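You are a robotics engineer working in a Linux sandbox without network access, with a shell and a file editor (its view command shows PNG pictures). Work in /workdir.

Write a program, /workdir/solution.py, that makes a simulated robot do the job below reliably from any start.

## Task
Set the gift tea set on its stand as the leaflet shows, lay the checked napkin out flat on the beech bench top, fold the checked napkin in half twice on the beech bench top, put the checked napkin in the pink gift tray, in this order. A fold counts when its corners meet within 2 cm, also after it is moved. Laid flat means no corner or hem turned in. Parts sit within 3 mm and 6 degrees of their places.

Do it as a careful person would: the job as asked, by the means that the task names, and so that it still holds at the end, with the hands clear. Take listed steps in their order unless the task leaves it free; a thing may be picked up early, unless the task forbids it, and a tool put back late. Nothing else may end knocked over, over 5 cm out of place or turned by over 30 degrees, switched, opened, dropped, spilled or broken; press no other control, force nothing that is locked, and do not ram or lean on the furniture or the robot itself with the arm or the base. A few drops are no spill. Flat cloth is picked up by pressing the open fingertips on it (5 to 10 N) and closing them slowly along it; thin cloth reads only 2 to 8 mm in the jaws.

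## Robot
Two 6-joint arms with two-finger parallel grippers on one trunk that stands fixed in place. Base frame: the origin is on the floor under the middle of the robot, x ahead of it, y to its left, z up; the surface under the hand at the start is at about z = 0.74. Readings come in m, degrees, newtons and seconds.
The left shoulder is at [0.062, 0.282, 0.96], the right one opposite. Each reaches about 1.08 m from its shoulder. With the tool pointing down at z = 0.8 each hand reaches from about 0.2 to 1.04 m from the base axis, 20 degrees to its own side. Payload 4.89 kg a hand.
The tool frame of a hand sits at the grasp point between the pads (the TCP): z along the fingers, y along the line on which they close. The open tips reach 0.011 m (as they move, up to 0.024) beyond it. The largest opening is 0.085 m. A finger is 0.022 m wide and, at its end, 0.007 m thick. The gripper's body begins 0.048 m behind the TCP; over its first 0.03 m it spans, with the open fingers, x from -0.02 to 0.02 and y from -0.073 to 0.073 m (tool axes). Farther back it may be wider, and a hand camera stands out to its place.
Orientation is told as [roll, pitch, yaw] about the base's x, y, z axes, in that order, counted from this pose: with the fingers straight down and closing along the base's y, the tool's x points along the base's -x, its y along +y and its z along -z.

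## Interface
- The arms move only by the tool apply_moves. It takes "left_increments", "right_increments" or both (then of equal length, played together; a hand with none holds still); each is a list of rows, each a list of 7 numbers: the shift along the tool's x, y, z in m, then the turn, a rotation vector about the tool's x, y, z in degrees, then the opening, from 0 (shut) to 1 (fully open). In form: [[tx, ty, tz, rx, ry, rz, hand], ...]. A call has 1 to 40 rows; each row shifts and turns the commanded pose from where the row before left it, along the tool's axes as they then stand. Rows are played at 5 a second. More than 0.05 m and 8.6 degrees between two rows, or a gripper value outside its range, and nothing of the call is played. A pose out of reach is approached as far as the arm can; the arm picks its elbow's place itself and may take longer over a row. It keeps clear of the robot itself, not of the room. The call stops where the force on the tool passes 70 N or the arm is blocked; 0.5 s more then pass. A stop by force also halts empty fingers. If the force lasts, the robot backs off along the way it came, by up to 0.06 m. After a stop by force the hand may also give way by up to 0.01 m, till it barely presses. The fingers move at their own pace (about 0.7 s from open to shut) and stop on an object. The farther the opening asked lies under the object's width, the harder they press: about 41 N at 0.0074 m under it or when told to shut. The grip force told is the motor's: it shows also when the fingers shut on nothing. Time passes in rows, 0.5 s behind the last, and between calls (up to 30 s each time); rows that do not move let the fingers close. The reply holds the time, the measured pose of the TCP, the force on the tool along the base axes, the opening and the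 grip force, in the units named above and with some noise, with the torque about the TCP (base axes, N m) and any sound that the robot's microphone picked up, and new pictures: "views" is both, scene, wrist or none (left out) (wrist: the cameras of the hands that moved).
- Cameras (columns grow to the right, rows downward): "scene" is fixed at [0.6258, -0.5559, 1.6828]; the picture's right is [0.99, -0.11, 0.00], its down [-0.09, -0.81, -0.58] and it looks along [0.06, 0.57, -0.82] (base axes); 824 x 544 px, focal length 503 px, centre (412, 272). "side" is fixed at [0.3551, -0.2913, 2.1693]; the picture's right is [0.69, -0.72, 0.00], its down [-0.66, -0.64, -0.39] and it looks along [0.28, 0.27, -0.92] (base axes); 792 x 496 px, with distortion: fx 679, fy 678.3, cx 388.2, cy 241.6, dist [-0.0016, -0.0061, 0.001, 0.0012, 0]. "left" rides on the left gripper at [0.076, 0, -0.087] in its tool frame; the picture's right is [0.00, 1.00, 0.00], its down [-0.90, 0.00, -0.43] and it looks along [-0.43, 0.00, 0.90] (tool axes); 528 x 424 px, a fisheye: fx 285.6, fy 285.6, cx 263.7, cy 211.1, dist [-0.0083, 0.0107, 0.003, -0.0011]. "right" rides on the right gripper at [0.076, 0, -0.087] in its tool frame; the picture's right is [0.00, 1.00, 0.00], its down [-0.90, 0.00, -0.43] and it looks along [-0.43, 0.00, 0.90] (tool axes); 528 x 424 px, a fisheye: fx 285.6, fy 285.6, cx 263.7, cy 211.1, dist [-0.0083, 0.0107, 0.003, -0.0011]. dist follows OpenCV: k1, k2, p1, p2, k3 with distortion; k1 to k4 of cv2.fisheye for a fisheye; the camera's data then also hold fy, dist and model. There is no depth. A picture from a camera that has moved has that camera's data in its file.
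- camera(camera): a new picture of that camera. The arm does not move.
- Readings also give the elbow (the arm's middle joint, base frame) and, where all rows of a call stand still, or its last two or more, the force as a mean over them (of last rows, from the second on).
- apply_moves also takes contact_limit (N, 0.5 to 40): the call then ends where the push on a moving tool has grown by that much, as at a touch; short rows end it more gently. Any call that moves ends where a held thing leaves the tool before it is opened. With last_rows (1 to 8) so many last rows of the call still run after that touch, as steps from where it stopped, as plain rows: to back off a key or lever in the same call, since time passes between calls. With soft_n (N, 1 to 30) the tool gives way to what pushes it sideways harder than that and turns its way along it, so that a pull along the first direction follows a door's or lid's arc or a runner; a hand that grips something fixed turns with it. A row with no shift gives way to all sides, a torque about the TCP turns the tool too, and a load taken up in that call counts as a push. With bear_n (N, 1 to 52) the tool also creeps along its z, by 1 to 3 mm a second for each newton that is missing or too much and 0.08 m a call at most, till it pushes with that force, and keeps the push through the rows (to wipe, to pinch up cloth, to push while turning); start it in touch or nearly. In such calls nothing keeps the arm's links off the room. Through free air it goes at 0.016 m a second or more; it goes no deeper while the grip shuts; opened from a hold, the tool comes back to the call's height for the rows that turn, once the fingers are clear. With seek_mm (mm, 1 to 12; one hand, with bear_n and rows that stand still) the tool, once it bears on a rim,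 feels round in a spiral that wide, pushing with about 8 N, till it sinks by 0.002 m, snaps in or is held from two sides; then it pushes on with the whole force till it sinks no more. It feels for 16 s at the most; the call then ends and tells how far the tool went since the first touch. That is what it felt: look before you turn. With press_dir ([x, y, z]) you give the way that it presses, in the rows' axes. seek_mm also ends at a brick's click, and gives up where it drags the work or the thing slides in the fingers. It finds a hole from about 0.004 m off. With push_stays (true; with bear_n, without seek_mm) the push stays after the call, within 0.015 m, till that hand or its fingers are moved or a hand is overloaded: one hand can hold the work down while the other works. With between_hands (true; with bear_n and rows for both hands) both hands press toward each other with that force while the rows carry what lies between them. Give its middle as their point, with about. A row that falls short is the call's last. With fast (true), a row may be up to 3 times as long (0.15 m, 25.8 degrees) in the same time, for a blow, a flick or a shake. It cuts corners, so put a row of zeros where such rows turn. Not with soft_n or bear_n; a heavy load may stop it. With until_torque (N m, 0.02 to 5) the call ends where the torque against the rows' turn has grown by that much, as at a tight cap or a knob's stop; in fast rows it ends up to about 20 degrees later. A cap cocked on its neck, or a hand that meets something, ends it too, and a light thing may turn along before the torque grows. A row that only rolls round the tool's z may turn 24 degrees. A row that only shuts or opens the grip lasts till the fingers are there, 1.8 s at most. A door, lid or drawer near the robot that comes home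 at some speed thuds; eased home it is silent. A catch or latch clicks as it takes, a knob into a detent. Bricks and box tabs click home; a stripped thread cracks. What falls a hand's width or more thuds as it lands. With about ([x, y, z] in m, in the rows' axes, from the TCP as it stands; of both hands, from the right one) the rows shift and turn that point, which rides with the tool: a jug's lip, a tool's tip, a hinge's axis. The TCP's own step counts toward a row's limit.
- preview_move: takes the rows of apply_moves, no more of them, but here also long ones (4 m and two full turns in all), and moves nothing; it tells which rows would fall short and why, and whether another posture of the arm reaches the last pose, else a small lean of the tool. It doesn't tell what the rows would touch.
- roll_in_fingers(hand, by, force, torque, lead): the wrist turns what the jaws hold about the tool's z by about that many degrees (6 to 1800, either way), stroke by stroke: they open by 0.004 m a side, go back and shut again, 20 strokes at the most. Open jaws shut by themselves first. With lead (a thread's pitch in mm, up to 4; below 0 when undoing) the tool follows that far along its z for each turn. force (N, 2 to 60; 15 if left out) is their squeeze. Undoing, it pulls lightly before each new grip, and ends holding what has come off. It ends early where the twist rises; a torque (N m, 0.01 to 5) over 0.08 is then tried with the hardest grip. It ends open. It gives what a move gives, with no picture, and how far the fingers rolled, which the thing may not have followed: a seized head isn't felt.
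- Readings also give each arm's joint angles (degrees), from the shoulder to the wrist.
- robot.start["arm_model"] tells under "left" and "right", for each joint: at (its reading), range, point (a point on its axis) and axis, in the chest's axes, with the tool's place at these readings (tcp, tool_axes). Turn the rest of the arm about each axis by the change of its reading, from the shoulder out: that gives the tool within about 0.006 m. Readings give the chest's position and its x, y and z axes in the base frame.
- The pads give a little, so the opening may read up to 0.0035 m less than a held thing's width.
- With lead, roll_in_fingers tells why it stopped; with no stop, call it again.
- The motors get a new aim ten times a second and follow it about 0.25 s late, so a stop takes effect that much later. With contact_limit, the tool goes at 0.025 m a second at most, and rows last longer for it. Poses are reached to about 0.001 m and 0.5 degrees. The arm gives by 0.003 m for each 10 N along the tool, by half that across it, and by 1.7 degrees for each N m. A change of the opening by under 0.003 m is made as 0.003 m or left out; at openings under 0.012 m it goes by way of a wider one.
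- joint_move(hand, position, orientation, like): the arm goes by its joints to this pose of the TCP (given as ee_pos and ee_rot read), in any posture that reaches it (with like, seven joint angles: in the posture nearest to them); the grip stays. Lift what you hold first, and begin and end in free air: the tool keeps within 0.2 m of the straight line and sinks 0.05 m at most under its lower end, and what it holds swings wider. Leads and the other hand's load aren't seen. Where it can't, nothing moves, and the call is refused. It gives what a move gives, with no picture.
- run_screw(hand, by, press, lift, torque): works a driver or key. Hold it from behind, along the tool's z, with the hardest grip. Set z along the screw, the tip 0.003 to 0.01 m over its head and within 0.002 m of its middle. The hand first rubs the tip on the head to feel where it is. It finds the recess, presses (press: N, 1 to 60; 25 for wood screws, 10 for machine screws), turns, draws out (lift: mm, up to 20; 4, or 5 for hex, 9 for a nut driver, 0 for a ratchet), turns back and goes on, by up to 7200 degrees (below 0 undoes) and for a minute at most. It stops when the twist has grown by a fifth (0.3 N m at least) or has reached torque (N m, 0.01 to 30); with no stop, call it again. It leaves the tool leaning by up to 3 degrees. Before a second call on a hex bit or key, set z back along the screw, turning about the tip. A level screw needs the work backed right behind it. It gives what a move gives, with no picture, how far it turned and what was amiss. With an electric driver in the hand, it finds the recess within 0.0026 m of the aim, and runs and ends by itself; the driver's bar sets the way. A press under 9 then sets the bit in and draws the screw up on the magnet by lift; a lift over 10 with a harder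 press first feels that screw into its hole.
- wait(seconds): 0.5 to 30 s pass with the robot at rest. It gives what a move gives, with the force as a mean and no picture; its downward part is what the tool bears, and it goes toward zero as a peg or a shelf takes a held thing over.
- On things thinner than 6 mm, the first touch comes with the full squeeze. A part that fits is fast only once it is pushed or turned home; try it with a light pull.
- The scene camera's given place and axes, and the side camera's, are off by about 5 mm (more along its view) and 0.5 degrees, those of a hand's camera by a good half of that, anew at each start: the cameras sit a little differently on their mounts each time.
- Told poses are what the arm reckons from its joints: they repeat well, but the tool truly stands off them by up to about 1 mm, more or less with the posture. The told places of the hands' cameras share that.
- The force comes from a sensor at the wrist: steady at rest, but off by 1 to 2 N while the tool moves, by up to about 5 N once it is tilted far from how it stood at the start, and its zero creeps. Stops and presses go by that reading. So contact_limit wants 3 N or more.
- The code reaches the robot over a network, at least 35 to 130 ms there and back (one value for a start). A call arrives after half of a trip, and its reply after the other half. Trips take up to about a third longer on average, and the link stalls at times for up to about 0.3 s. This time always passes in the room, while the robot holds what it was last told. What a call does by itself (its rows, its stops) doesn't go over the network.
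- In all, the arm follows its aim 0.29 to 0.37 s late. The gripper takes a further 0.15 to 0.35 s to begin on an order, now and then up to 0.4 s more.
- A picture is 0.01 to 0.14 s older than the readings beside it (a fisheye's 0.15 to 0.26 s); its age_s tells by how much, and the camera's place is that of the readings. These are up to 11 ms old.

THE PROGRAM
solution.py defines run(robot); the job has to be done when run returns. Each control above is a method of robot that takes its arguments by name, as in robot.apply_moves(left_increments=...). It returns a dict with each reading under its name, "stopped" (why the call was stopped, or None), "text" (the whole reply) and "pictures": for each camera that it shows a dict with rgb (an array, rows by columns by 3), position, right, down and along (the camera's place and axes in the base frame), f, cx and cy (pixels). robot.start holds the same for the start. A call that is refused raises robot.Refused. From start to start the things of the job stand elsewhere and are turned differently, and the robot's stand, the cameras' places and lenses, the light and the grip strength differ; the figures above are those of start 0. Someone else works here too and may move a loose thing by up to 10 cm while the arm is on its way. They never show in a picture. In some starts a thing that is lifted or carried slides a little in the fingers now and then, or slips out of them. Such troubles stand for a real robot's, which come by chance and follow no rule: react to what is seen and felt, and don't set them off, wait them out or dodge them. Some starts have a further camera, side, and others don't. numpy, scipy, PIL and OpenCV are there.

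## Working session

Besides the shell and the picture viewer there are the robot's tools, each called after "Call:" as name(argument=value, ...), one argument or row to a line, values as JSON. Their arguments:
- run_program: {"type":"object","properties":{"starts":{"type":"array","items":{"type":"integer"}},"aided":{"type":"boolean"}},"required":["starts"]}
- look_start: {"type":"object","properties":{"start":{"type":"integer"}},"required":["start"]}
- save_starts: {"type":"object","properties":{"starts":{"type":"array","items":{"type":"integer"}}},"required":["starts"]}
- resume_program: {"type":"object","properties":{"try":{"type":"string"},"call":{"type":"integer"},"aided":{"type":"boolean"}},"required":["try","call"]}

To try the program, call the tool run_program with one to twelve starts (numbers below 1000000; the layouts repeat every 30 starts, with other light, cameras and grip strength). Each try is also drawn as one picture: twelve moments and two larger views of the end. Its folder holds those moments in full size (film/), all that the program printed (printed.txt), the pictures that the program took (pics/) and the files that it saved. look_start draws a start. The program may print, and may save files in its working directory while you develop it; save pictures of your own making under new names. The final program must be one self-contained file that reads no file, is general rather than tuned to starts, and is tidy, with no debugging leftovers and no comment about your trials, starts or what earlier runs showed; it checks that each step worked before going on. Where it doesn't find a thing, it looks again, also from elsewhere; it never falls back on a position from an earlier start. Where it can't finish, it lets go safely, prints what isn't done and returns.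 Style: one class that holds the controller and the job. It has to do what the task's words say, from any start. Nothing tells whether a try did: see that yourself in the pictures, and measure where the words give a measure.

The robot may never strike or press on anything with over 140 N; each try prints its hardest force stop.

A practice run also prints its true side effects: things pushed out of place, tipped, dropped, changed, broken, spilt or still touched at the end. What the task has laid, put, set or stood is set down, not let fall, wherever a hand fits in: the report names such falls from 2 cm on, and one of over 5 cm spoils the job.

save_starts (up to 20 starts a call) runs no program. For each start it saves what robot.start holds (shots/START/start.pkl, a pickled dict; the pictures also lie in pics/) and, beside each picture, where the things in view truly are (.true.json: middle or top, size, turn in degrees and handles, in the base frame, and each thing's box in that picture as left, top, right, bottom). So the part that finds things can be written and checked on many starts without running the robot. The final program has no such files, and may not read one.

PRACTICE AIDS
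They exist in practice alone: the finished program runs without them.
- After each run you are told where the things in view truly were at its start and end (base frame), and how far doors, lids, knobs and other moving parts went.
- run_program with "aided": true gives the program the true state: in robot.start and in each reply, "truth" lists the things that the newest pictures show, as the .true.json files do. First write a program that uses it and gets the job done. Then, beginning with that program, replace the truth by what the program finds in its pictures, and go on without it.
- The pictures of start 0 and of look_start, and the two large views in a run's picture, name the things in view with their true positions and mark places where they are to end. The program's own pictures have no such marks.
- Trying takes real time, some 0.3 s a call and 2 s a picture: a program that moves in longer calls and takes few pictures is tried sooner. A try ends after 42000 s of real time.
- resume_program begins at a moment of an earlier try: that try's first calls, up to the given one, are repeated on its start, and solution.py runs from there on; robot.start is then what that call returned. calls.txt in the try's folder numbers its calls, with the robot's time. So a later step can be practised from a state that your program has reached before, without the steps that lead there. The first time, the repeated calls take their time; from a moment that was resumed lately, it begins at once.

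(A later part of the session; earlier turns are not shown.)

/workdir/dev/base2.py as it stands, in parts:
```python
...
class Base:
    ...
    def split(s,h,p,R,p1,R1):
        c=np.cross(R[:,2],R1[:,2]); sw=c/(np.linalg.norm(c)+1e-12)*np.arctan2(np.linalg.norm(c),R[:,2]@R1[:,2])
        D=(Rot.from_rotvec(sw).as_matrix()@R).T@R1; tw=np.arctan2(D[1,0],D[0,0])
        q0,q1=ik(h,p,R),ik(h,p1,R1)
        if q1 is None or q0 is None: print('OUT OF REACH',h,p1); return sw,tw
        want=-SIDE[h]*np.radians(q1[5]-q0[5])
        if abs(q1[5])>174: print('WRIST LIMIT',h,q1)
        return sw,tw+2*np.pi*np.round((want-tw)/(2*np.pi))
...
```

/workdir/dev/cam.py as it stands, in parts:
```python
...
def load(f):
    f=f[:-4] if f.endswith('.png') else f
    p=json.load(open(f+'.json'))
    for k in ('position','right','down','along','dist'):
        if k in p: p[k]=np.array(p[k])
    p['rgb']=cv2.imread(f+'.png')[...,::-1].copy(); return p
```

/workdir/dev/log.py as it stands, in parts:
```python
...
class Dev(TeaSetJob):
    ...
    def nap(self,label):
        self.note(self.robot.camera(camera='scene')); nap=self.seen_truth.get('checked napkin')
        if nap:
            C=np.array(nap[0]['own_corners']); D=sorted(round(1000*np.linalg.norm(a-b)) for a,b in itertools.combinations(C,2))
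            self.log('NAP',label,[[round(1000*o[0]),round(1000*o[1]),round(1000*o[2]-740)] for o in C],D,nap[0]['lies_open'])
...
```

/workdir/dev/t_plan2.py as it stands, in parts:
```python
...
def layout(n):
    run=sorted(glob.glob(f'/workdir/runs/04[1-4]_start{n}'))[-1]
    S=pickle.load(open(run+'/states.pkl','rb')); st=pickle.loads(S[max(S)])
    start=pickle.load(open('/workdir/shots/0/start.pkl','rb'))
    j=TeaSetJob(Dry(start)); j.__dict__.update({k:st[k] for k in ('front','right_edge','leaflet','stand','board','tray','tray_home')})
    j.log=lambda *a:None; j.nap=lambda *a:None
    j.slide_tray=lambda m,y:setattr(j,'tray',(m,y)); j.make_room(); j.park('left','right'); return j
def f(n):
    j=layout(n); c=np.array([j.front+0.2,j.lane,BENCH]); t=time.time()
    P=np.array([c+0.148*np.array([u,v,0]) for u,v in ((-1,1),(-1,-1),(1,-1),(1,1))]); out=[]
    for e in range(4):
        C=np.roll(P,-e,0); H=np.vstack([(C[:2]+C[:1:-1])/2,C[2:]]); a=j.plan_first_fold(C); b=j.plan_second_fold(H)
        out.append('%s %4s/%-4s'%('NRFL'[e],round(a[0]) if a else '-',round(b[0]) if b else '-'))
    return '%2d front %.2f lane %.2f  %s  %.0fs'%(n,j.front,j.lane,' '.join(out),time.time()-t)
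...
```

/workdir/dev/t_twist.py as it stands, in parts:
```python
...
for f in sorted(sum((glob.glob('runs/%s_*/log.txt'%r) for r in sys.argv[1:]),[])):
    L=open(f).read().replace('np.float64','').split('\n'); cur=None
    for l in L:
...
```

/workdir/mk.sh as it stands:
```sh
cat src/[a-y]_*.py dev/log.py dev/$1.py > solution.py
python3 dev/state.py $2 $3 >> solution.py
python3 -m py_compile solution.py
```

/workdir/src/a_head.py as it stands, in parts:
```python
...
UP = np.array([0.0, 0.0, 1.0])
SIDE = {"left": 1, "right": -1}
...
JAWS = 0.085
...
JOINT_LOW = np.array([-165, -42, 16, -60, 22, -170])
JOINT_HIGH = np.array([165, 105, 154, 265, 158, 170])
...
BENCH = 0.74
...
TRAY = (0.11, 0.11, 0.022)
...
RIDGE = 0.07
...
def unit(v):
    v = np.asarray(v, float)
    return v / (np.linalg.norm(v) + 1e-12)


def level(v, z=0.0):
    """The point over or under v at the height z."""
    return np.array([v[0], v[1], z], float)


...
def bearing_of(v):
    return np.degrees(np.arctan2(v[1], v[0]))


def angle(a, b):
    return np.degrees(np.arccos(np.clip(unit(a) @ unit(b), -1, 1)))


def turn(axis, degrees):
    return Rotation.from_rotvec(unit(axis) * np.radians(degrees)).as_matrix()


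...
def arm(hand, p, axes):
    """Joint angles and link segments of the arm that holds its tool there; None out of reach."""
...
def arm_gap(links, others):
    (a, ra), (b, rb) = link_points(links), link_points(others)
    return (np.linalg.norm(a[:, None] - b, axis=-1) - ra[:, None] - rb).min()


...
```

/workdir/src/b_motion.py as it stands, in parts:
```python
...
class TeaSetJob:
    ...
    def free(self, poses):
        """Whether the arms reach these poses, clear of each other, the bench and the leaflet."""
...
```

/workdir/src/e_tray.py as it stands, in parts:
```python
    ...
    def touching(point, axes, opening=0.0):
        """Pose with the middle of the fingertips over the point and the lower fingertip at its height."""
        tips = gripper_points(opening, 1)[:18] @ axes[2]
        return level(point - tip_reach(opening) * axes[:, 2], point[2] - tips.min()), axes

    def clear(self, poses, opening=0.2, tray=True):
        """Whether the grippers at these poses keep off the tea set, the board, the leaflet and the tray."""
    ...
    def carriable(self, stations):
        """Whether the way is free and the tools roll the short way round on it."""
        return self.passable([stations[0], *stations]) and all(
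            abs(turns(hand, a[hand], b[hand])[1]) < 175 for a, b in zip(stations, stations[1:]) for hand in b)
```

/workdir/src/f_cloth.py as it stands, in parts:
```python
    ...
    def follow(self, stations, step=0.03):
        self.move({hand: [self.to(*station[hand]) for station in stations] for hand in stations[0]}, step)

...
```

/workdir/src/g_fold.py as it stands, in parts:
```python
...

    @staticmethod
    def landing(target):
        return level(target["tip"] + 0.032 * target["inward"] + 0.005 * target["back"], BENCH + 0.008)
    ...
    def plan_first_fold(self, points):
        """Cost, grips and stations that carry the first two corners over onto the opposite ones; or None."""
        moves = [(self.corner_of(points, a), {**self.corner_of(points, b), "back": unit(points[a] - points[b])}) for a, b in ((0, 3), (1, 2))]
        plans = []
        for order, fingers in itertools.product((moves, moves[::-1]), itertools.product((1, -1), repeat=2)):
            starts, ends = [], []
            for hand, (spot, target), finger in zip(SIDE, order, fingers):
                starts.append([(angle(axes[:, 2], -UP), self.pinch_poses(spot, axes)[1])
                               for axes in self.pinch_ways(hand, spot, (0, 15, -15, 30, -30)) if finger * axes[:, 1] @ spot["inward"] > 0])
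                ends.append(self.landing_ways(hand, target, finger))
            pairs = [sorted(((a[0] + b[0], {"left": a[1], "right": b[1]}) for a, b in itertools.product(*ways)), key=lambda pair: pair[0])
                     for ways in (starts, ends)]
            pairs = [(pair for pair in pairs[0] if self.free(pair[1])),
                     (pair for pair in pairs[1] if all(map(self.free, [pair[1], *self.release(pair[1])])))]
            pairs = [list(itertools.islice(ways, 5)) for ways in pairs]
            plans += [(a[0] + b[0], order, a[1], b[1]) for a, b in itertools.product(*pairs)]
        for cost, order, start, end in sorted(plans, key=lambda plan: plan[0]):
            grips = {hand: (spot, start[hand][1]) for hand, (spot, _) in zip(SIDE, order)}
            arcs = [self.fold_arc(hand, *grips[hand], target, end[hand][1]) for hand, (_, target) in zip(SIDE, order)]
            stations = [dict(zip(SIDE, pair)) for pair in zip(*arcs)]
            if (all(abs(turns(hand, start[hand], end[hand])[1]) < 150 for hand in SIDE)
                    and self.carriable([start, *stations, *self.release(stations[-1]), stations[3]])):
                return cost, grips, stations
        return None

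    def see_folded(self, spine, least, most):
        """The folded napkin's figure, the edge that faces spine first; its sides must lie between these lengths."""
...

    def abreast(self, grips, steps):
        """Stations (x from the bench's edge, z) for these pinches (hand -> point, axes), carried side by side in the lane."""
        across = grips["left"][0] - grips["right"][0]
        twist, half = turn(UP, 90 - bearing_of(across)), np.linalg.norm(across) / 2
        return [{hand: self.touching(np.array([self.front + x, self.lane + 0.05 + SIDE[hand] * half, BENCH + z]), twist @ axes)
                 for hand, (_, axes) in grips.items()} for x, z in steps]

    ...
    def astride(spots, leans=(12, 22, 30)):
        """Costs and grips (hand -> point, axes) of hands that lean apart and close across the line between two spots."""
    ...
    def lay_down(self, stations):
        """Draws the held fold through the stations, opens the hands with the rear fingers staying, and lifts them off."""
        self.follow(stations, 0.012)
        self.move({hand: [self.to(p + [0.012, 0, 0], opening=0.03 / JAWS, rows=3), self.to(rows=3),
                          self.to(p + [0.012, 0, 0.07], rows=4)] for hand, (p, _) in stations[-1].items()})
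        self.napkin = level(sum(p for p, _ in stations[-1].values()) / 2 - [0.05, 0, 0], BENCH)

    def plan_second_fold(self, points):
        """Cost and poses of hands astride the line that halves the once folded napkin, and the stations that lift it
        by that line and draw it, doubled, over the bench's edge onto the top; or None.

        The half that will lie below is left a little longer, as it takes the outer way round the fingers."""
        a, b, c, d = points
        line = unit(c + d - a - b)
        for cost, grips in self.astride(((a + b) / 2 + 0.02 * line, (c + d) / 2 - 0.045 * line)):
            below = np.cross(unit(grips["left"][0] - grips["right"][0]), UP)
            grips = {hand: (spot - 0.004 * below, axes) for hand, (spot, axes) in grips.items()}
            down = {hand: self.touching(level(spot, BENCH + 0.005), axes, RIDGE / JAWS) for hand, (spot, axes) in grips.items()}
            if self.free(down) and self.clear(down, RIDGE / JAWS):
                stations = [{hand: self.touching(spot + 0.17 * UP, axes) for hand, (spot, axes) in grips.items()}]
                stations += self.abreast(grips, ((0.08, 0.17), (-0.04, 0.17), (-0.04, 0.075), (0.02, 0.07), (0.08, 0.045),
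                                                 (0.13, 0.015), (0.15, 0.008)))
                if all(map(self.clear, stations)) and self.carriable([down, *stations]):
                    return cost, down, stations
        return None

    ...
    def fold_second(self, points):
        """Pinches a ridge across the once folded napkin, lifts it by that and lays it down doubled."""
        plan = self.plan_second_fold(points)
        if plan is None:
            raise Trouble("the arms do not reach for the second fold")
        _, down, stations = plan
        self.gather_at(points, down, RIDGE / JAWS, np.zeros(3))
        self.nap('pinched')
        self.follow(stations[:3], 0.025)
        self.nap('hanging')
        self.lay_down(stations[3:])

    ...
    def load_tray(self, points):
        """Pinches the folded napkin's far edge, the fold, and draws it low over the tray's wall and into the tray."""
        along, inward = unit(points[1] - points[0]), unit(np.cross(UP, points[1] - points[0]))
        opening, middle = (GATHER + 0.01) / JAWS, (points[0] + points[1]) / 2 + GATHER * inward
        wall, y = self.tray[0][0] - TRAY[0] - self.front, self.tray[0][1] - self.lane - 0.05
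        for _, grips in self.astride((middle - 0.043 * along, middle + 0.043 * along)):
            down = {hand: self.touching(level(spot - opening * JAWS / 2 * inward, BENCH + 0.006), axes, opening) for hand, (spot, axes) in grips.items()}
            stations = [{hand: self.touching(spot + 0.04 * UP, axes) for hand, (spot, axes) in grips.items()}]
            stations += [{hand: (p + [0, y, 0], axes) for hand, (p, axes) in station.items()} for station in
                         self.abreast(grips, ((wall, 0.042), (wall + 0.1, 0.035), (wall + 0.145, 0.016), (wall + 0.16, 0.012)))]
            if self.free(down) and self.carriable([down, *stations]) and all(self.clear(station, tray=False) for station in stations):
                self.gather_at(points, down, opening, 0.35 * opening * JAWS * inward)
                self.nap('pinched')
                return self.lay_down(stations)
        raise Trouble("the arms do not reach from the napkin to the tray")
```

```bash
cd /workdir && cat dev/t_plan3.py dev/t_plan2.py dev/sim.py dev/off.py dev/log.py dev/m4.py dev/nl.sh dev/tl.sh dev/t_f2.py dev/state.py
```

```text
exec(open('dev/t_plan2.py').read().split('def f(n)')[0])
def f(n):
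    j=layout(n)
    if n==5: j.front=0.44; j.right_edge=-0.43; j.make_room()
    c=np.array([j.front+0.2,j.lane,BENCH]); t=time.time(); out=[]
    for yaw in (-8,8):
        P=np.array([c+0.148*turn(UP,yaw)@np.array([u,v,0]) for u,v in ((-1,1),(-1,-1),(1,-1),(1,1))])
        H=np.vstack([(P[:2]+P[:1:-1])/2,P[2:]]); b=j.plan_second_fold(H); out.append(round(b[0]) if b else '-')
    c=np.array([j.front+0.11,j.lane+0.05,BENCH]); P=np.array([c+0.074*np.array([u,v,0]) for u,v in ((1,-1),(1,1),(-1,1),(-1,-1))])
    del j.slide_tray; j.see_tray=lambda:None; j.shoot=lambda h:None; j.lies_at=lambda *a:True
    try:
        j.fetch_tray(P); out.append('tray gap %.3f'%min(j.leaflet_gap(j.tray[0]+np.array([[0.11,y,0.02] for y in (-0.11,0,0.11)])))); j.load_tray(P); out.append('loaded'); j.park('left'); j.slide_tray(*j.tray_home,walls=(270,90,180)); out.append('home')
    except Trouble as e: out.append(str(e))
    return '%2d front %.2f lane %.2f  %s  %.0fs'%(n,j.front,j.lane,out,time.time()-t)
with Pool(2) as pool:
    for l in pool.imap(f,range(30)): print(l)
exec(open('dev/sim.py').read())
from multiprocessing import Pool
import time
def layout(n):
    run=sorted(glob.glob(f'/workdir/runs/04[1-4]_start{n}'))[-1]
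    S=pickle.load(open(run+'/states.pkl','rb')); st=pickle.loads(S[max(S)])
    start=pickle.load(open('/workdir/shots/0/start.pkl','rb'))
    j=TeaSetJob(Dry(start)); j.__dict__.update({k:st[k] for k in ('front','right_edge','leaflet','stand','board','tray','tray_home')})
    j.log=lambda *a:None; j.nap=lambda *a:None
    j.slide_tray=lambda m,y:setattr(j,'tray',(m,y)); j.make_room(); j.park('left','right'); return j
def f(n):
    j=layout(n); c=np.array([j.front+0.2,j.lane,BENCH]); t=time.time()
    P=np.array([c+0.148*np.array([u,v,0]) for u,v in ((-1,1),(-1,-1),(1,-1),(1,1))]); out=[]
    for e in range(4):
        C=np.roll(P,-e,0); H=np.vstack([(C[:2]+C[:1:-1])/2,C[2:]]); a=j.plan_first_fold(C); b=j.plan_second_fold(H)
        out.append('%s %4s/%-4s'%('NRFL'[e],round(a[0]) if a else '-',round(b[0]) if b else '-'))
    return '%2d front %.2f lane %.2f  %s  %.0fs'%(n,j.front,j.lane,' '.join(out),time.time()-t)
if __name__=='__main__':
  with Pool(2) as pool:
    for l in pool.imap(f,range(30)): print(l)
# kinematic dry run: a robot that only moves, and shows the saved pictures of a run
exec(open('dev/off.py').read())
class Dry:
    class Refused(Exception): pass
    def __init__(s,reading): s.start=dict(reading); s.r=dict(reading); s.r['stopped']=None; s.r['text']=''
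    def camera(s,camera): return {'pictures':{camera:None}}
    def apply_moves(s,**k):
        for h in SIDE:
            if h+'_increments' in k:
                p=np.array(s.r[h+'_ee_pos']); A=Rotation.from_euler('xyz',s.r[h+'_ee_rot'],degrees=True).as_matrix()@np.diag([-1.,1,-1])
                for row in k[h+'_increments']:
                    assert np.linalg.norm(row[:3])<=0.05 and np.linalg.norm(row[3:6])<=8.6
                    p=p+A@row[:3]; A=A@Rotation.from_rotvec(row[3:6],degrees=True).as_matrix()
                    if not arm(h,p,A): print('UNREACH',h,p)
                s.r[h+'_ee_pos']=p; s.r[h+'_ee_rot']=Rotation.from_matrix(A@np.diag([-1.,1,-1])).as_euler('xyz',degrees=True); s.r[h+'_opening']=max(0.002,row[6]*0.085)
        return dict(s.r)
import pickle,sys,glob,json
src=''.join(open(f).read() for f in sorted(glob.glob('/workdir/src/[a-y]_*.py')))
exec(compile(src,'all','exec'))
class Fake:
    def __init__(s,start): s.start=start
def job(i): return TeaSetJob(Fake(pickle.load(open(f'/workdir/shots/{i}/start.pkl','rb'))))
def save(name,ims,cols):
    ims=[np.clip(i,0,255).astype(np.uint8) if i.ndim==3 else np.dstack([np.clip(i,0,255).astype(np.uint8)]*3) for i in ims]
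    h=max(i.shape[0] for i in ims); w=max(i.shape[1] for i in ims); W=np.zeros((h*((len(ims)+cols-1)//cols),w*cols,3),np.uint8)
    for k,i in enumerate(ims): W[k//cols*h:k//cols*h+i.shape[0],k%cols*w:k%cols*w+i.shape[1]]=i
    cv2.imwrite('/workdir/v/'+name+'.png',W[...,::-1])
def shots(run):
    S=pickle.load(open(f'/workdir/runs/{run}/shots.pkl','rb')); j=TeaSetJob(Fake(S[0]['reading'])); out=[]
    for s in S:
        j.reading=s['reading']; j.mount[s['hand']]=s['mount'] if not isinstance(s['mount'],tuple) else j.mount[s['hand']]; j.balance[s['hand']]=s.get('balance',np.ones(3,np.float32)); raw={**s['raw'],'rgb':cv2.imdecode(s['raw']['rgb'],1)}
        p=j.develop(s['hand'],raw); p.update(tag=s['tag'],truth=s['truth'],by=s.get('by'),reading=s['reading']); p['told']=np.array(raw['position']); out.append(p)
        if len(out)==4 and isinstance(s['mount'],tuple):
            for h in SIDE:
                if [q for q in out if q['hand']==h]: j.calibrate([q for q in out if q['hand']==h])
    return j,out
R21=['021_start%d'%i for i in (0,3,4,7,8,11,19,24,25,22)]
def target(p,D=0.165): t,A=p['tool']; return t+A@(CAMERA+D*np.array([-0.259,0,0.966]))
def crop(p,c,r=50,s=2):
    u,v=project(p,np.array(c,float)); return cv2.resize(cv2.getRectSubPix(p['rgb'],(2*r,2*r),(float(u),float(v))),None,fx=s,fy=s,interpolation=cv2.INTER_CUBIC)


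import pickle, time, traceback, base64, sys
class Proxy:
    def __init__(s,robot,job): s.r=robot; s.j=job; s.n=0; s.start=robot.start; s.Refused=robot.Refused; s.states={}
    def __getattr__(s,name):
        f=getattr(s.r,name)
        def call(**k):
            s.states[s.n]=pickle.dumps({a:v for a,v in s.j.__dict__.items() if a not in('robot','reading','shots','truth','seen_truth','lines')})
            r=f(**k); s.n+=1; return r
        return call
class Dev(TeaSetJob):
    def __init__(self, robot):
        super().__init__(Proxy(robot,self)); self.shots=[]; self.tag=''; self.truth={}; self.note(robot.start); self.lines=open('log.txt','w')
        if STATE:
            n,st=pickle.loads(base64.b64decode(STATE)); self.__dict__.update(st); self.robot.n=n
            if 'left_ee_pos' not in self.reading: self.reading=robot.wait(seconds=0.5); self.robot.n+=1
            self.opening={h:float(min(1,self.width(h)/JAWS)) if self.width(h)>0.004 else 0.0 for h in SIDE}
    def note(self,r):
        T={}
        for t in r.get('truth') or []: T.setdefault(t['name'],[]).append(t)
        for k,v in T.items():
            if k!='gift teacup' or len(v)>=len(self.truth.get(k,[])): self.truth[k]=v
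        self.seen_truth=T
    def log(self,*a):
        with np.printoptions(precision=4,suppress=True,legacy='1.25'): print(self.reading['time_s'],'#%d'%self.robot.n,' '.join(str(x) for x in a).replace('array','').replace('\n',''),file=self.lines,flush=True)
    def shoot(self,hand):
        r=self.robot.camera(camera=hand); self.note(r); raw=dict(r['pictures'][hand])
        self.shots.append(dict(hand=hand,raw={**raw,'rgb':cv2.imencode('.png',raw['rgb'])[1]},tag=self.tag,truth=self.seen_truth,mount=self.mount[hand],balance=self.balance[hand],call=self.robot.n,reading={k:v for k,v in self.reading.items() if k not in('pictures','truth','text','arm_model')}))
        f=sys._getframe(1); names=[]
        while f and len(names)<4: names.append(f.f_code.co_name); f=f.f_back
        self.shots[-1]['by']=names
        nap=self.seen_truth.get('checked napkin')
        self.log('shot',len(self.shots)-1,hand,'/'.join(names[:3]),([[round(1000*o[0]),round(1000*o[1]),round(1000*o[2]-740)] for o in nap[0]['own_corners']],nap[0]['lies_open']) if nap and self.tag=='cloth' else '')
        return self.develop(hand,raw)
    def told(self,kind,pose):
        c=pose[0]+pose[1]@{'pot':[0.0041,0,0.0235],'lid':[0,0,0.013],'cup':[0.0017,0,0.0115]}[kind]
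        out='at %s tilt %.1f yaw %.1f'%((1000*c).round(1),angle(pose[1][:,2],UP),bearing_of(pose[1][:,0]))
        T=self.seen_truth.get({'pot':'gift teapot','lid':'coiled teapot lid','cup':'gift teacup'}[kind])
        if T:
            t=min(T,key=lambda t:np.linalg.norm(t['centre']-c)); out+=' ERR %s true tilt %d yaw %d'%((1000*(c-t['centre'])).round(1),t['tilt'],t['yaw'])
        return out
    def nap(self,label):
        self.note(self.robot.camera(camera='scene')); nap=self.seen_truth.get('checked napkin')
        if nap:
            C=np.array(nap[0]['own_corners']); D=sorted(round(1000*np.linalg.norm(a-b)) for a,b in itertools.combinations(C,2))
            self.log('NAP',label,[[round(1000*o[0]),round(1000*o[1]),round(1000*o[2]-740)] for o in C],D,nap[0]['lies_open'])
    def finish(self):
        self.robot.states[self.robot.n]=pickle.dumps({a:v for a,v in self.__dict__.items() if a not in('robot','reading','shots','truth','seen_truth','lines')})
        pickle.dump(self.shots,open('shots.pkl','wb')); pickle.dump(self.robot.states,open('states.pkl','wb'))
def run(robot):
    j=Dev(robot)
    try: main(j)
    except Exception as e: print(repr(e)[:200]); j.log(traceback.format_exc())
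    j.finish()
def main(j):
    if not STATE: j.survey(); j.park('left'); j.make_room()
    j.tag='cloth'
    P=j.lay_out(12); j.log('flat',P); j.nap('flat')
    s=j.fold_first(P); P=j.see_folded(s,(0.27,0.125),(0.33,0.17))['points']
    j.fold_second(P); j.nap('second'); P=j.see_folded(heading(0),(0.1,0.1),(0.2,0.2))['points']
    j.fetch_tray(P); j.log('tray',j.tray,j.tray_home)
    j.load_tray(P); j.nap('loaded'); j.see_folded(heading(0),(0.1,0.1),(0.2,0.2)); j.park('left')
    j.slide_tray(*j.tray_home,walls=(270,90,180)); j.park('left','right'); j.nap('end')
# digest of fold stages
for d in runs/$1_start*; do echo "== $d"; grep -E "NAP (flat|settled|second|pinched|hanging|loaded|end)|TROUBLE|folded|load " $d/log.txt | sed -n '/NAP flat/,$p' | sed -E 's/NAP ([a-z]+) \[\[.*\]\] /\1 /' | cut -c1-${2:-130}; done
# usage: sh dev/tl.sh RUN_startN [grep]  -> tea log without shots
grep -v " shot " /workdir/runs/$1/log.txt | grep -E "${2:-.}" | sed -E 's/  +/ /g; s/\[ /[/g; s/ \]/]/g; s/np.float(32|64)//g' | cut -d' ' -f2- | cut -c1-${3:-210}
exec(open('/workdir/dev/off.py').read())
ims=[]; label=sys.argv[1]
for run in sys.argv[2:]:
    j,P=shots(run); j.front=0.2; j.right_edge=-1
    L=open(f'/workdir/runs/{run}/log.txt').read().split('\n')
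    i=[k for k,l in enumerate(L) if 'NAP '+label in l][-1]
    ks=[int(l.split()[3]) for l in L[i:] if ' shot ' in l][:1]
    for k in ks:
        p=P[k]; n=p['truth']['checked napkin'][0]; C=np.array(n['own_corners']); c=np.array(n['centre']); h=0.11; cell=0.00058
        im,_,_=j.plan_view([p],c-h,c+h,cell,BENCH+0.002); im=np.ascontiguousarray(np.clip(im[::-1,::-1]*190/np.percentile(im,90),0,255).astype(np.uint8))
        px=lambda o:(int((c[1]+h-o[1])/cell),int((c[0]+h-o[0])/cell))
        for k,o in enumerate(C): cv2.circle(im,px(o),3,[(255,0,0),(255,255,0),(0,255,0),(255,0,255)][k],-1)
        cv2.putText(im,run[-7:],(3,15),0,0.5,(255,255,255)); ims.append(im)
save('sc',ims,4)
import sys,os,pickle,base64
if len(sys.argv)<3: print('STATE=None'); sys.exit()
run,n=sys.argv[1],int(sys.argv[2])
f=f'/workdir/runs/{run}/states.pkl'
if os.path.exists(f): st=pickle.loads(pickle.load(open(f,'rb'))[n])
else:
    exec(open('/workdir/dev/off.py').read())
    j,P=shots(run); j.balance_colours(P[:4]); [j.calibrate([p for p in P[:4] if p['hand']==h]) for h in SIDE]; j.read_bench(P[:4])
    j.slide_tray=lambda m,y: setattr(j,'tray',(m,y)); j.make_room(); j.tag='cloth'; j.napkin=np.array([j.front+0.2,j.lane,BENCH])
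    st={a:v for a,v in j.__dict__.items() if a not in('robot','reading','slide_tray')}
print('STATE=%r'%base64.b64encode(pickle.dumps((n,st))).decode())
```

```bash
cd /workdir && cat > dev/t_plan4.py <<'EOF'
exec(open('dev/t_plan2.py').read().split('def f(n)')[0])
def why(j,st):
    o=[]
    for s in st:
        a={h:arm(h,*s[h]) for h in SIDE}
        if any(v is None for v in a.values()): o.append('U'); continue
        bad=[h[0]+str(i) for h in SIDE for i in range(6) if not JOINT_LOW[i]<a[h][0][i]<JOINT_HIGH[i]]
        g=arm_gap(a['left'][1],a['right'][1])
        o.append(('ok' if j.free(s) else 'X')+''.join(bad)+('' if j.clear(s) else 'C')+'(%.0f)'%(1000*g))
    return ' '.join(o)
for n in (0,7,19):
    j=layout(n); c=np.array([j.front+0.2,j.lane,BENCH]); print(n,j.front,j.lane)
    P=np.array([c+0.148*np.array([u,v,0]) for u,v in ((-1,1),(-1,-1),(1,-1),(1,1))])
    a,b,c,d=np.vstack([(P[:2]+P[:1:-1])/2,P[2:]]); line=unit(c+d-a-b)
    for cost,grips in j.astride(((a+b)/2+0.02*line,(c+d)/2-0.045*line))[:40]:
        down={hand:j.touching(level(spot,BENCH+0.005),axes,RIDGE/JAWS) for hand,(spot,axes) in grips.items()}
        if not j.free(down): continue
        stations=[{hand:j.touching(spot+0.17*UP,axes) for hand,(spot,axes) in grips.items()}]
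        stations+=j.abreast(grips,((0.08,0.17),(-0.04,0.17),(-0.04,0.075),(0.02,0.07),(0.08,0.045),(0.13,0.015),(0.15,0.008)))
        print(round(cost),[(h[0],round(angle(g[1][:,2],-UP)),round(bearing_of(g[1][:,0])),g[0][0].round(2)) for h,g in grips.items()],why(j,[down]+stations),j.carriable([down,*stations]))
EOF
OMP_NUM_THREADS=1 python3 dev/t_plan4.py 2>&1 | sed 's/np.float64//g' | cut -c1-220
```

```text
0 0.4410000000000002 -0.043392670993785354
44 [('l', 22, 180, (0.66)), ('r', 22, 0, (0.74))] ok(26) ok(32) ok(32) ok(32) ok(32) ok(32) ok(32) ok(32) ok(32) False
44 [('r', 22, 180, (0.66)), ('l', 22, 0, (0.74))] ok(26) U ok(32) ok(32) ok(32) ok(32) ok(32) ok(32) ok(32) False
52 [('l', 12, 180, (0.66)), ('r', 30, 0, (0.74))] ok(21) U ok(27) ok(27) ok(27) ok(27) ok(27) ok(27) ok(27) False
52 [('l', 30, 180, (0.66)), ('r', 12, 0, (0.74))] ok(21) ok(27) ok(27) ok(27) ok(27) ok(27) okC(27) okC(27) okC(27) False
7 0.4410000000000002 0.0
44 [('l', 22, 180, (0.66)), ('r', 22, 0, (0.74))] ok(26) U ok(32) ok(32) ok(32) ok(32) ok(32) ok(32) ok(32) False
44 [('r', 22, 180, (0.66)), ('l', 22, 0, (0.74))] ok(26) U ok(32) ok(32) ok(32) ok(32) ok(32) ok(32) ok(32) False
52 [('l', 30, 180, (0.66)), ('r', 12, 0, (0.74))] ok(21) ok(27) ok(27) ok(27) ok(27) ok(27) ok(27) ok(27) ok(27) False
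19 0.2880000000000001 -0.17979094834390277
44 [('r', 22, 180, (0.51)), ('l', 22, 0, (0.59))] ok(26) ok(32) ok(32) ok(32) Xr2(32) Xr2(32) ok(32) ok(32) ok(32) False
```

```bash
cd /workdir && python3 - <<'EOF'
s=open('src/g_fold.py').read()
old=s[s.index("    def abreast("):s.index("    @staticmethod\n    def astride")]
new='''    def abreast(self, grips, y, steps):
        """Stations for these pinches (hand -> point, axes), carried side by side along y.

        Each step holds x from the bench's edge, the height, and the share of the way and the turn that is done."""
        across, middle = grips["left"][0] - grips["right"][0], (grips["left"][0] + grips["right"][0]) / 2
        stations = []
        for x, z, share in steps:
            twist = turn(UP, share * ((270 - bearing_of(across)) % 360 - 180))
            place = level(middle + share * (np.array([self.front + x, y, 0]) - middle), BENCH + z)
            stations.append({hand: self.touching(place + SIDE[hand] * twist @ across / 2, twist @ axes) for hand, (_, axes) in grips.items()})
        return stations

'''
s=s.replace(old,new)
old=s[s.index("                stations = [{hand: self.touching(spot + 0.17 * UP"):s.index("                if all(map(self.clear, stations)) and self.carriable([down")]
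new='''                stations = self.abreast(grips, self.lane + 0.05, [
                    (0, 0.11, 0), *((0.02, 0.17, share) for share in (0.2, 0.4, 0.6, 0.8, 1)), (-0.04, 0.17, 1), (-0.04, 0.085, 1),
                    (0.02, 0.075, 1), (0.08, 0.045, 1), (0.13, 0.015, 1), (0.15, 0.008, 1)])
'''
s=s.replace(old,new)
s=s.replace('''        self.follow(stations[:3], 0.025)
        self.nap('hanging')
        self.lay_down(stations[3:])''','''        self.follow(stations[:7], 0.025)
        self.nap('hanging')
        self.lay_down(stations[7:])''')
old=s[s.index("        wall, y = self.tray[0][0]"):s.index("            if self.free(down) and self.carriable([down, *stations]) and all(self.clear(station, tray")]
new='''        wall = self.tray[0][0] - TRAY[0] - self.front
        for _, grips in self.astride((middle - 0.043 * along, middle + 0.043 * along)):
            down = {hand: self.touching(level(spot - opening * JAWS / 2 * inward, BENCH + 0.006), axes, opening) for hand, (spot, axes) in grips.items()}
            stations = self.abreast(grips, self.tray[0][1], ((0, 0.04, 0), (wall, 0.042, 1), (wall + 0.1, 0.035, 1), (wall + 0.145, 0.016, 1), (wall + 0.16, 0.012, 1)))
'''
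s=s.replace(old,new)
open('src/g_fold.py','w').write(s)
EOF
OMP_NUM_THREADS=1 python3 dev/t_plan3.py 2>&1 | sed 's/np.float64//g' | cut -c1-220
```

```text
 0 front 0.44 lane -0.04  [43, 43, 'tray gap 0.102', 'loaded', 'home']  0s
 1 front 0.44 lane -0.08  [43, 51, 'tray gap 0.085', 'loaded', 'home']  0s
 2 front 0.29 lane -0.09  [43, 43, 'tray gap 0.064', 'loaded', 'home']  0s
 3 front 0.34 lane -0.05  [43, 43, 'tray gap 0.089', 'loaded', 'home']  0s
 4 front 0.39 lane -0.10  [43, 43, 'tray gap 0.042', 'loaded', 'home']  0s
 5 front 0.44 lane -0.04  [43, 43, 'tray gap 0.038', 'loaded', 'home']  0s
 6 front 0.34 lane -0.11  [43, 43, 'tray gap 0.053', 'loaded', 'home']  0s
 7 front 0.44 lane 0.00  [43, 43, 'tray gap 0.083', 'loaded', 'home']  0s
 8 front 0.39 lane -0.06  [43, 43, 'tray gap 0.022', 'loaded', 'home']  0s
 9 front 0.34 lane -0.20  ['-', '-', 'tray gap 0.074', 'loaded', 'home']  1s
10 front 0.34 lane -0.11  [43, 43, 'tray gap 0.118', 'loaded', 'home']  0s
11 front 0.44 lane -0.01  [43, 43, 'tray gap 0.092', 'loaded', 'home']  0s
12 front 0.44 lane -0.20  [43, '-', 'tray gap 0.039', 'loaded', 'home']  0s
13 front 0.44 lane -0.06  [43, 51, 'tray gap 0.042', 'loaded', 'home']  0s
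14 front 0.34 lane 0.00  [43, 43, 'tray gap 0.106', 'loaded', 'home']  0s
15 front 0.34 lane -0.09  [43, 43, 'tray gap 0.072', 'loaded', 'home']  0s
16 front 0.29 lane -0.01  [43, 43, 'tray gap 0.057', 'loaded', 'home']  0s
17 front 0.44 lane 0.00  [43, 43, 'tray gap 0.068', 'loaded', 'home']  0s
18 front 0.39 lane -0.09  [43, 43, 'tray gap 0.033', 'loaded', 'home']  0s
19 front 0.29 lane -0.18  ['-', '-', 'tray gap 0.036', 'loaded', 'home']  1s
20 front 0.34 lane -0.10  [43, 43, 'tray gap 0.021', 'loaded', 'home']  0s
21 front 0.44 lane -0.04  [43, 43, 'tray gap 0.009', 'loaded', 'home']  0s
22 front 0.29 lane -0.14  [51, 51, 'tray gap 0.068', 'loaded', 'home']  1s
23 front 0.39 lane -0.14  [43, 51, 'tray gap 0.083', 'loaded', 'home']  0s
24 front 0.44 lane -0.03  [43, 43, 'tray gap 0.106', 'loaded', 'home']  0s
25 front 0.39 lane -0.02  [43, 43, 'tray gap 0.041', 'loaded', 'home']  0s
26 front 0.39 lane -0.09  [43, 43, 'tray gap 0.061', 'loaded', 'home']  0s
27 front 0.29 lane -0.16  ['-', '-', 'tray gap 0.078', 'loaded', 'home']  1s
28 front 0.34 lane -0.14  [43, 43, 'tray gap 0.064', 'loaded', 'home']  0s
29 front 0.34 lane -0.07  [43, 43, 'tray gap 0.054', 'loaded', 'home']  0s
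```

```bash
cd /workdir && python3 - <<'EOF'
s=open('src/g_fold.py').read()
old=s[s.index("            if self.free(down) and self.clear(down, RIDGE / JAWS):"):s.index("        return None\n\n    def lies_at")]
new='''            for y in self.lane + np.array([0.05, 0.08, 0.11, 0.02]) if self.free(down) and self.clear(down, RIDGE / JAWS) else ():
                stations = self.abreast(grips, y, [
                    (0, 0.11, 0), *((0.02, 0.17, share) for share in (0.2, 0.4, 0.6, 0.8, 1)), (-0.04, 0.17, 1), (-0.04, 0.085, 1),
                    (0.02, 0.075, 1), (0.08, 0.045, 1), (0.13, 0.015, 1), (0.15, 0.008, 1)])
                if all(map(self.clear, stations)) and self.carriable([down, *stations]):
                    return cost, down, stations
'''
s=s.replace(old,new)
open('src/g_fold.py','w').write(s)
EOF
OMP_NUM_THREADS=1 python3 dev/t_plan3.py 2>&1 | sed 's/np.float64//g' | cut -c1-220 | grep -E "^( 9|12|19|22|27)"; python3 -c "
import pickle
s=pickle.load(open('/workdir/shots/0/start.pkl','rb'))
print([ (j['range']) for j in s['arm_model']['right']['joints']] if 'joints' in s['arm_model']['right'] else s['arm_model']['right'])"
```

```text
 9 front 0.34 lane -0.20  [51, '-', 'tray gap 0.074', 'loaded', 'home']  1s
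12 front 0.44 lane -0.20  [43, 58, 'tray gap 0.039', 'loaded', 'home']  0s
19 front 0.29 lane -0.18  ['-', '-', 'tray gap 0.036', 'loaded', 'home']  2s
22 front 0.29 lane -0.14  [51, 51, 'tray gap 0.068', 'loaded', 'home']  1s
27 front 0.29 lane -0.16  ['-', '-', 'tray gap 0.078', 'loaded', 'home']  2s
{'at': [13.61, 7.1, 0.0, 102.92, 110.07, 90.02, 13.62], 'range': [[-170.0, 170.0], [-95.0, 112.0], [0.0, 0.0], [2.0, 164.0], [-66.0, 273.0], [-170.0, 170.0], [-175.0, 175.0]], 'point': [[0.06, -0.42, 0.0], [0.0275, -0.2859, 0.0], [0.0275, -0.2859, 0.0], [0.1094, -0.4008, 0.4217], [0.4674, -0.3142, 0.2875], [0.4375, -0.1907, 0.2875], [0.5348, -0.1672, 0.1876]], 'axis': [[0.0, 0.0, 1.0], [-0.2353, 0.9719, 0.0], [0.0, 0.0, 0.0], [-0.2353, 0.9719, 0.0], [0.2353, -0.9719, 0.0], [-0.9719, -0.2353, -0.0007], [0.0008, -0.0002, -1.0]], 'slides': [False, False, False, False, False, False, False], 'tcp': [0.5349, -0.1672, 0.0455], 'tool_axes': [[-1.0, 0.0002, -0.0008], [0.0002, 1.0, -0.0002], [0.0008, -0.0002, -1.0]]}
```

```bash
cd /workdir && cat > dev/t_plan4.py <<'EOF'
exec(open('dev/t_plan2.py').read().split('def f(n)')[0])
def why(j,st):
    o=[]
    for s in st:
        a={h:arm(h,*s[h]) for h in SIDE}
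        if any(v is None for v in a.values()): o.append('U'); continue
        bad=[h[0]+str(i)+'=%.0f'%a[h][0][i] for h in SIDE for i in range(6) if not JOINT_LOW[i]<a[h][0][i]<JOINT_HIGH[i]]
        g=arm_gap(a['left'][1],a['right'][1])
        o.append(('.' if j.free(s) else 'X')+''.join(bad)+('' if j.clear(s) else 'C')+('(%.0f)'%(1000*g) if g<0.016 else ''))
    return ' '.join(o)
for n in (9,19,27):
    j=layout(n); c=np.array([j.front+0.2,j.lane,BENCH]); print(n,j.front,j.lane,j.stand,j.board)
    P=np.array([c+0.148*np.array([u,v,0]) for u,v in ((-1,1),(-1,-1),(1,-1),(1,1))])
    a,b,c,d=np.vstack([(P[:2]+P[:1:-1])/2,P[2:]]); line=unit(c+d-a-b)
    for cost,grips in j.astride(((a+b)/2+0.02*line,(c+d)/2-0.045*line))[:60]:
        down={hand:j.touching(level(spot,BENCH+0.005),axes,RIDGE/JAWS) for hand,(spot,axes) in grips.items()}
        if not j.free(down): continue
        for y in j.lane+np.array([0.05,0.11]):
          stations=j.abreast(grips,y,[(0, 0.11, 0), *((0.02, 0.17, share) for share in (0.2, 0.4, 0.6, 0.8, 1)), (-0.04, 0.17, 1), (-0.04, 0.085, 1),
                    (0.02, 0.075, 1), (0.08, 0.045, 1), (0.13, 0.015, 1), (0.15, 0.008, 1)])
          print(round(cost),[(h[0],round(angle(g[1][:,2],-UP)),round(bearing_of(g[1][:,0])),g[0][0].round(2)) for h,g in grips.items()],why(j,[down]+stations),j.carriable([down,*stations]))
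EOF
OMP_NUM_THREADS=1 python3 dev/t_plan4.py 2>&1 | sed 's/np.float64//g' | cut -c1-220
```

```text
9 0.33900000000000013 -0.1978045118541169 (array([0.43414751, 0.15229939, 0.74      ]), (114.78893211637777)) (array([0.621, 0.194, 0.74 ]), 90.0)
52 [('r', 30, 180, (0.56)), ('l', 12, 0, (0.64))] . . . . . . . . Xr2=157 . . . . False
52 [('r', 30, 180, (0.56)), ('l', 12, 0, (0.64))] . . . . . . . . Xr2=155 . . .C .C False
19 0.2880000000000001 -0.17979094834390277 (array([0.37023267, 0.15808849, 0.74      ]), (272.97934461165624)) (array([0.568, 0.194, 0.74 ]), 90.0)
44 [('r', 22, 180, (0.51)), ('l', 22, 0, (0.59))] . . . . . . . . Xr2=159 . . . . False
44 [('r', 22, 180, (0.51)), ('l', 22, 0, (0.59))] . . . . . . . . Xr2=155 . . .C .C False
52 [('r', 12, 180, (0.51)), ('l', 30, 0, (0.59))] . Xl2=12 . . . . . . Xr2=155 . .C .C .C False
52 [('r', 12, 180, (0.51)), ('l', 30, 0, (0.59))] . Xl2=12 . . . . . . . . .C .C .C False
52 [('r', 30, 180, (0.51)), ('l', 12, 0, (0.59))] . . . . . . . Xr1=-45 Xr2=162 Xr2=157 . . . False
52 [('r', 30, 180, (0.51)), ('l', 12, 0, (0.59))] . . . . . . . . Xr2=159 . . .C .C False
55 [('r', 22, 180, (0.51)), ('l', 30, 0, (0.59))] . Xl2=12 . . . . . . Xr2=159 . .C .C .C False
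55 [('r', 22, 180, (0.51)), ('l', 30, 0, (0.59))] . Xl2=12 . . . . . . Xr2=155 . .C .C .C False
27 0.2910000000000001 -0.15638337044308642 (array([0.40822092, 0.17898095, 0.74      ]), (269.638134096391)) (array([0.571, 0.246, 0.74 ]), 90.0)
44 [('l', 22, 180, (0.51)), ('r', 22, 0, (0.59))] . . . . . . . . Xr2=158 . . . . False
44 [('l', 22, 180, (0.51)), ('r', 22, 0, (0.59))] . . . . . . . . . . . .C .C True
44 [('r', 22, 180, (0.51)), ('l', 22, 0, (0.59))] . . . . . . . . Xr2=158 . . . . False
44 [('r', 22, 180, (0.51)), ('l', 22, 0, (0.59))] . . . . . . . . . . . .C .C True
52 [('l', 30, 180, (0.51)), ('r', 12, 0, (0.59))] . . . . . . . . . . .C .C .C True
52 [('l', 30, 180, (0.51)), ('r', 12, 0, (0.59))] . . . . . . . . . . .C .C .C True
52 [('r', 12, 180, (0.51)), ('l', 30, 0, (0.59))] . . . . . . . . . . .C .C .C True
52 [('r', 12, 180, (0.51)), ('l', 30, 0, (0.59))] . . . . . . . . . . .C .C .C True
52 [('r', 30, 180, (0.51)), ('l', 12, 0, (0.59))] . . . . . . . . Xr2=161 Xr2=155 . . . False
52 [('r', 30, 180, (0.51)), ('l', 12, 0, (0.59))] . . . . . . . . Xr2=157 . . .C .C False
55 [('l', 30, 180, (0.51)), ('r', 22, 0, (0.59))] . . . . . . . . Xr2=158 . .C .C .C False
55 [('l', 30, 180, (0.51)), ('r', 22, 0, (0.59))] . . . . . . . . . . .C .C .C True
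55 [('r', 22, 180, (0.51)), ('l', 30, 0, (0.59))] . . . . . . . . Xr2=158 . .C .C .C False
55 [('r', 22, 180, (0.51)), ('l', 30, 0, (0.59))] . . . . . . . . . . .C .C .C True
```

```bash
cd /workdir && python3 - <<'EOF'
s=open('src/g_fold.py').read()
s=s.replace('''(-0.04, 0.17, 1), (-0.04, 0.085, 1),
                    (0.02, 0.075, 1), (0.08, 0.045, 1)''','''(-0.04, 0.17, 1), (-0.035, 0.12, 1),
                    (0.01, 0.085, 1), (0.08, 0.045, 1)''')
open('src/g_fold.py','w').write(s)
EOF
OMP_NUM_THREADS=1 python3 dev/t_plan3.py 2>&1 | sed 's/np.float64//g' | cut -c1-220 | grep -E "^( 9|12|19|22|27)|'-'"; grep -rn "154" dev/*.py | head -5
```

```text
 9 front 0.34 lane -0.20  [43, 51, 'tray gap 0.074', 'loaded', 'home']  0s
12 front 0.44 lane -0.20  [43, 58, 'tray gap 0.039', 'loaded', 'home']  0s
19 front 0.29 lane -0.18  [51, 51, 'tray gap 0.036', 'loaded', 'home']  1s
22 front 0.29 lane -0.14  [43, 43, 'tray gap 0.068', 'loaded', 'home']  0s
27 front 0.29 lane -0.16  [43, 43, 'tray gap 0.078', 'loaded', 'home']  0s
```

```bash
cd /workdir && sh mk.sh m4 && tail -15 solution.py | cut -c1-150
```

```text
def run(robot):
    j=Dev(robot)
    try: main(j)
    except Exception as e: print(repr(e)[:200]); j.log(traceback.format_exc())
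    j.finish()
def main(j):
    if not STATE: j.survey(); j.park('left'); j.make_room()
    j.tag='cloth'
    P=j.lay_out(12); j.log('flat',P); j.nap('flat')
    s=j.fold_first(P); P=j.see_folded(s,(0.27,0.125),(0.33,0.17))['points']
    j.fold_second(P); j.nap('second'); P=j.see_folded(heading(0),(0.1,0.1),(0.2,0.2))['points']
    j.fetch_tray(P); j.log('tray',j.tray,j.tray_home)
    j.load_tray(P); j.nap('loaded'); j.see_folded(heading(0),(0.1,0.1),(0.2,0.2)); j.park('left')
    j.slide_tray(*j.tray_home,walls=(270,90,180)); j.park('left','right'); j.nap('end')
STATE=None
```

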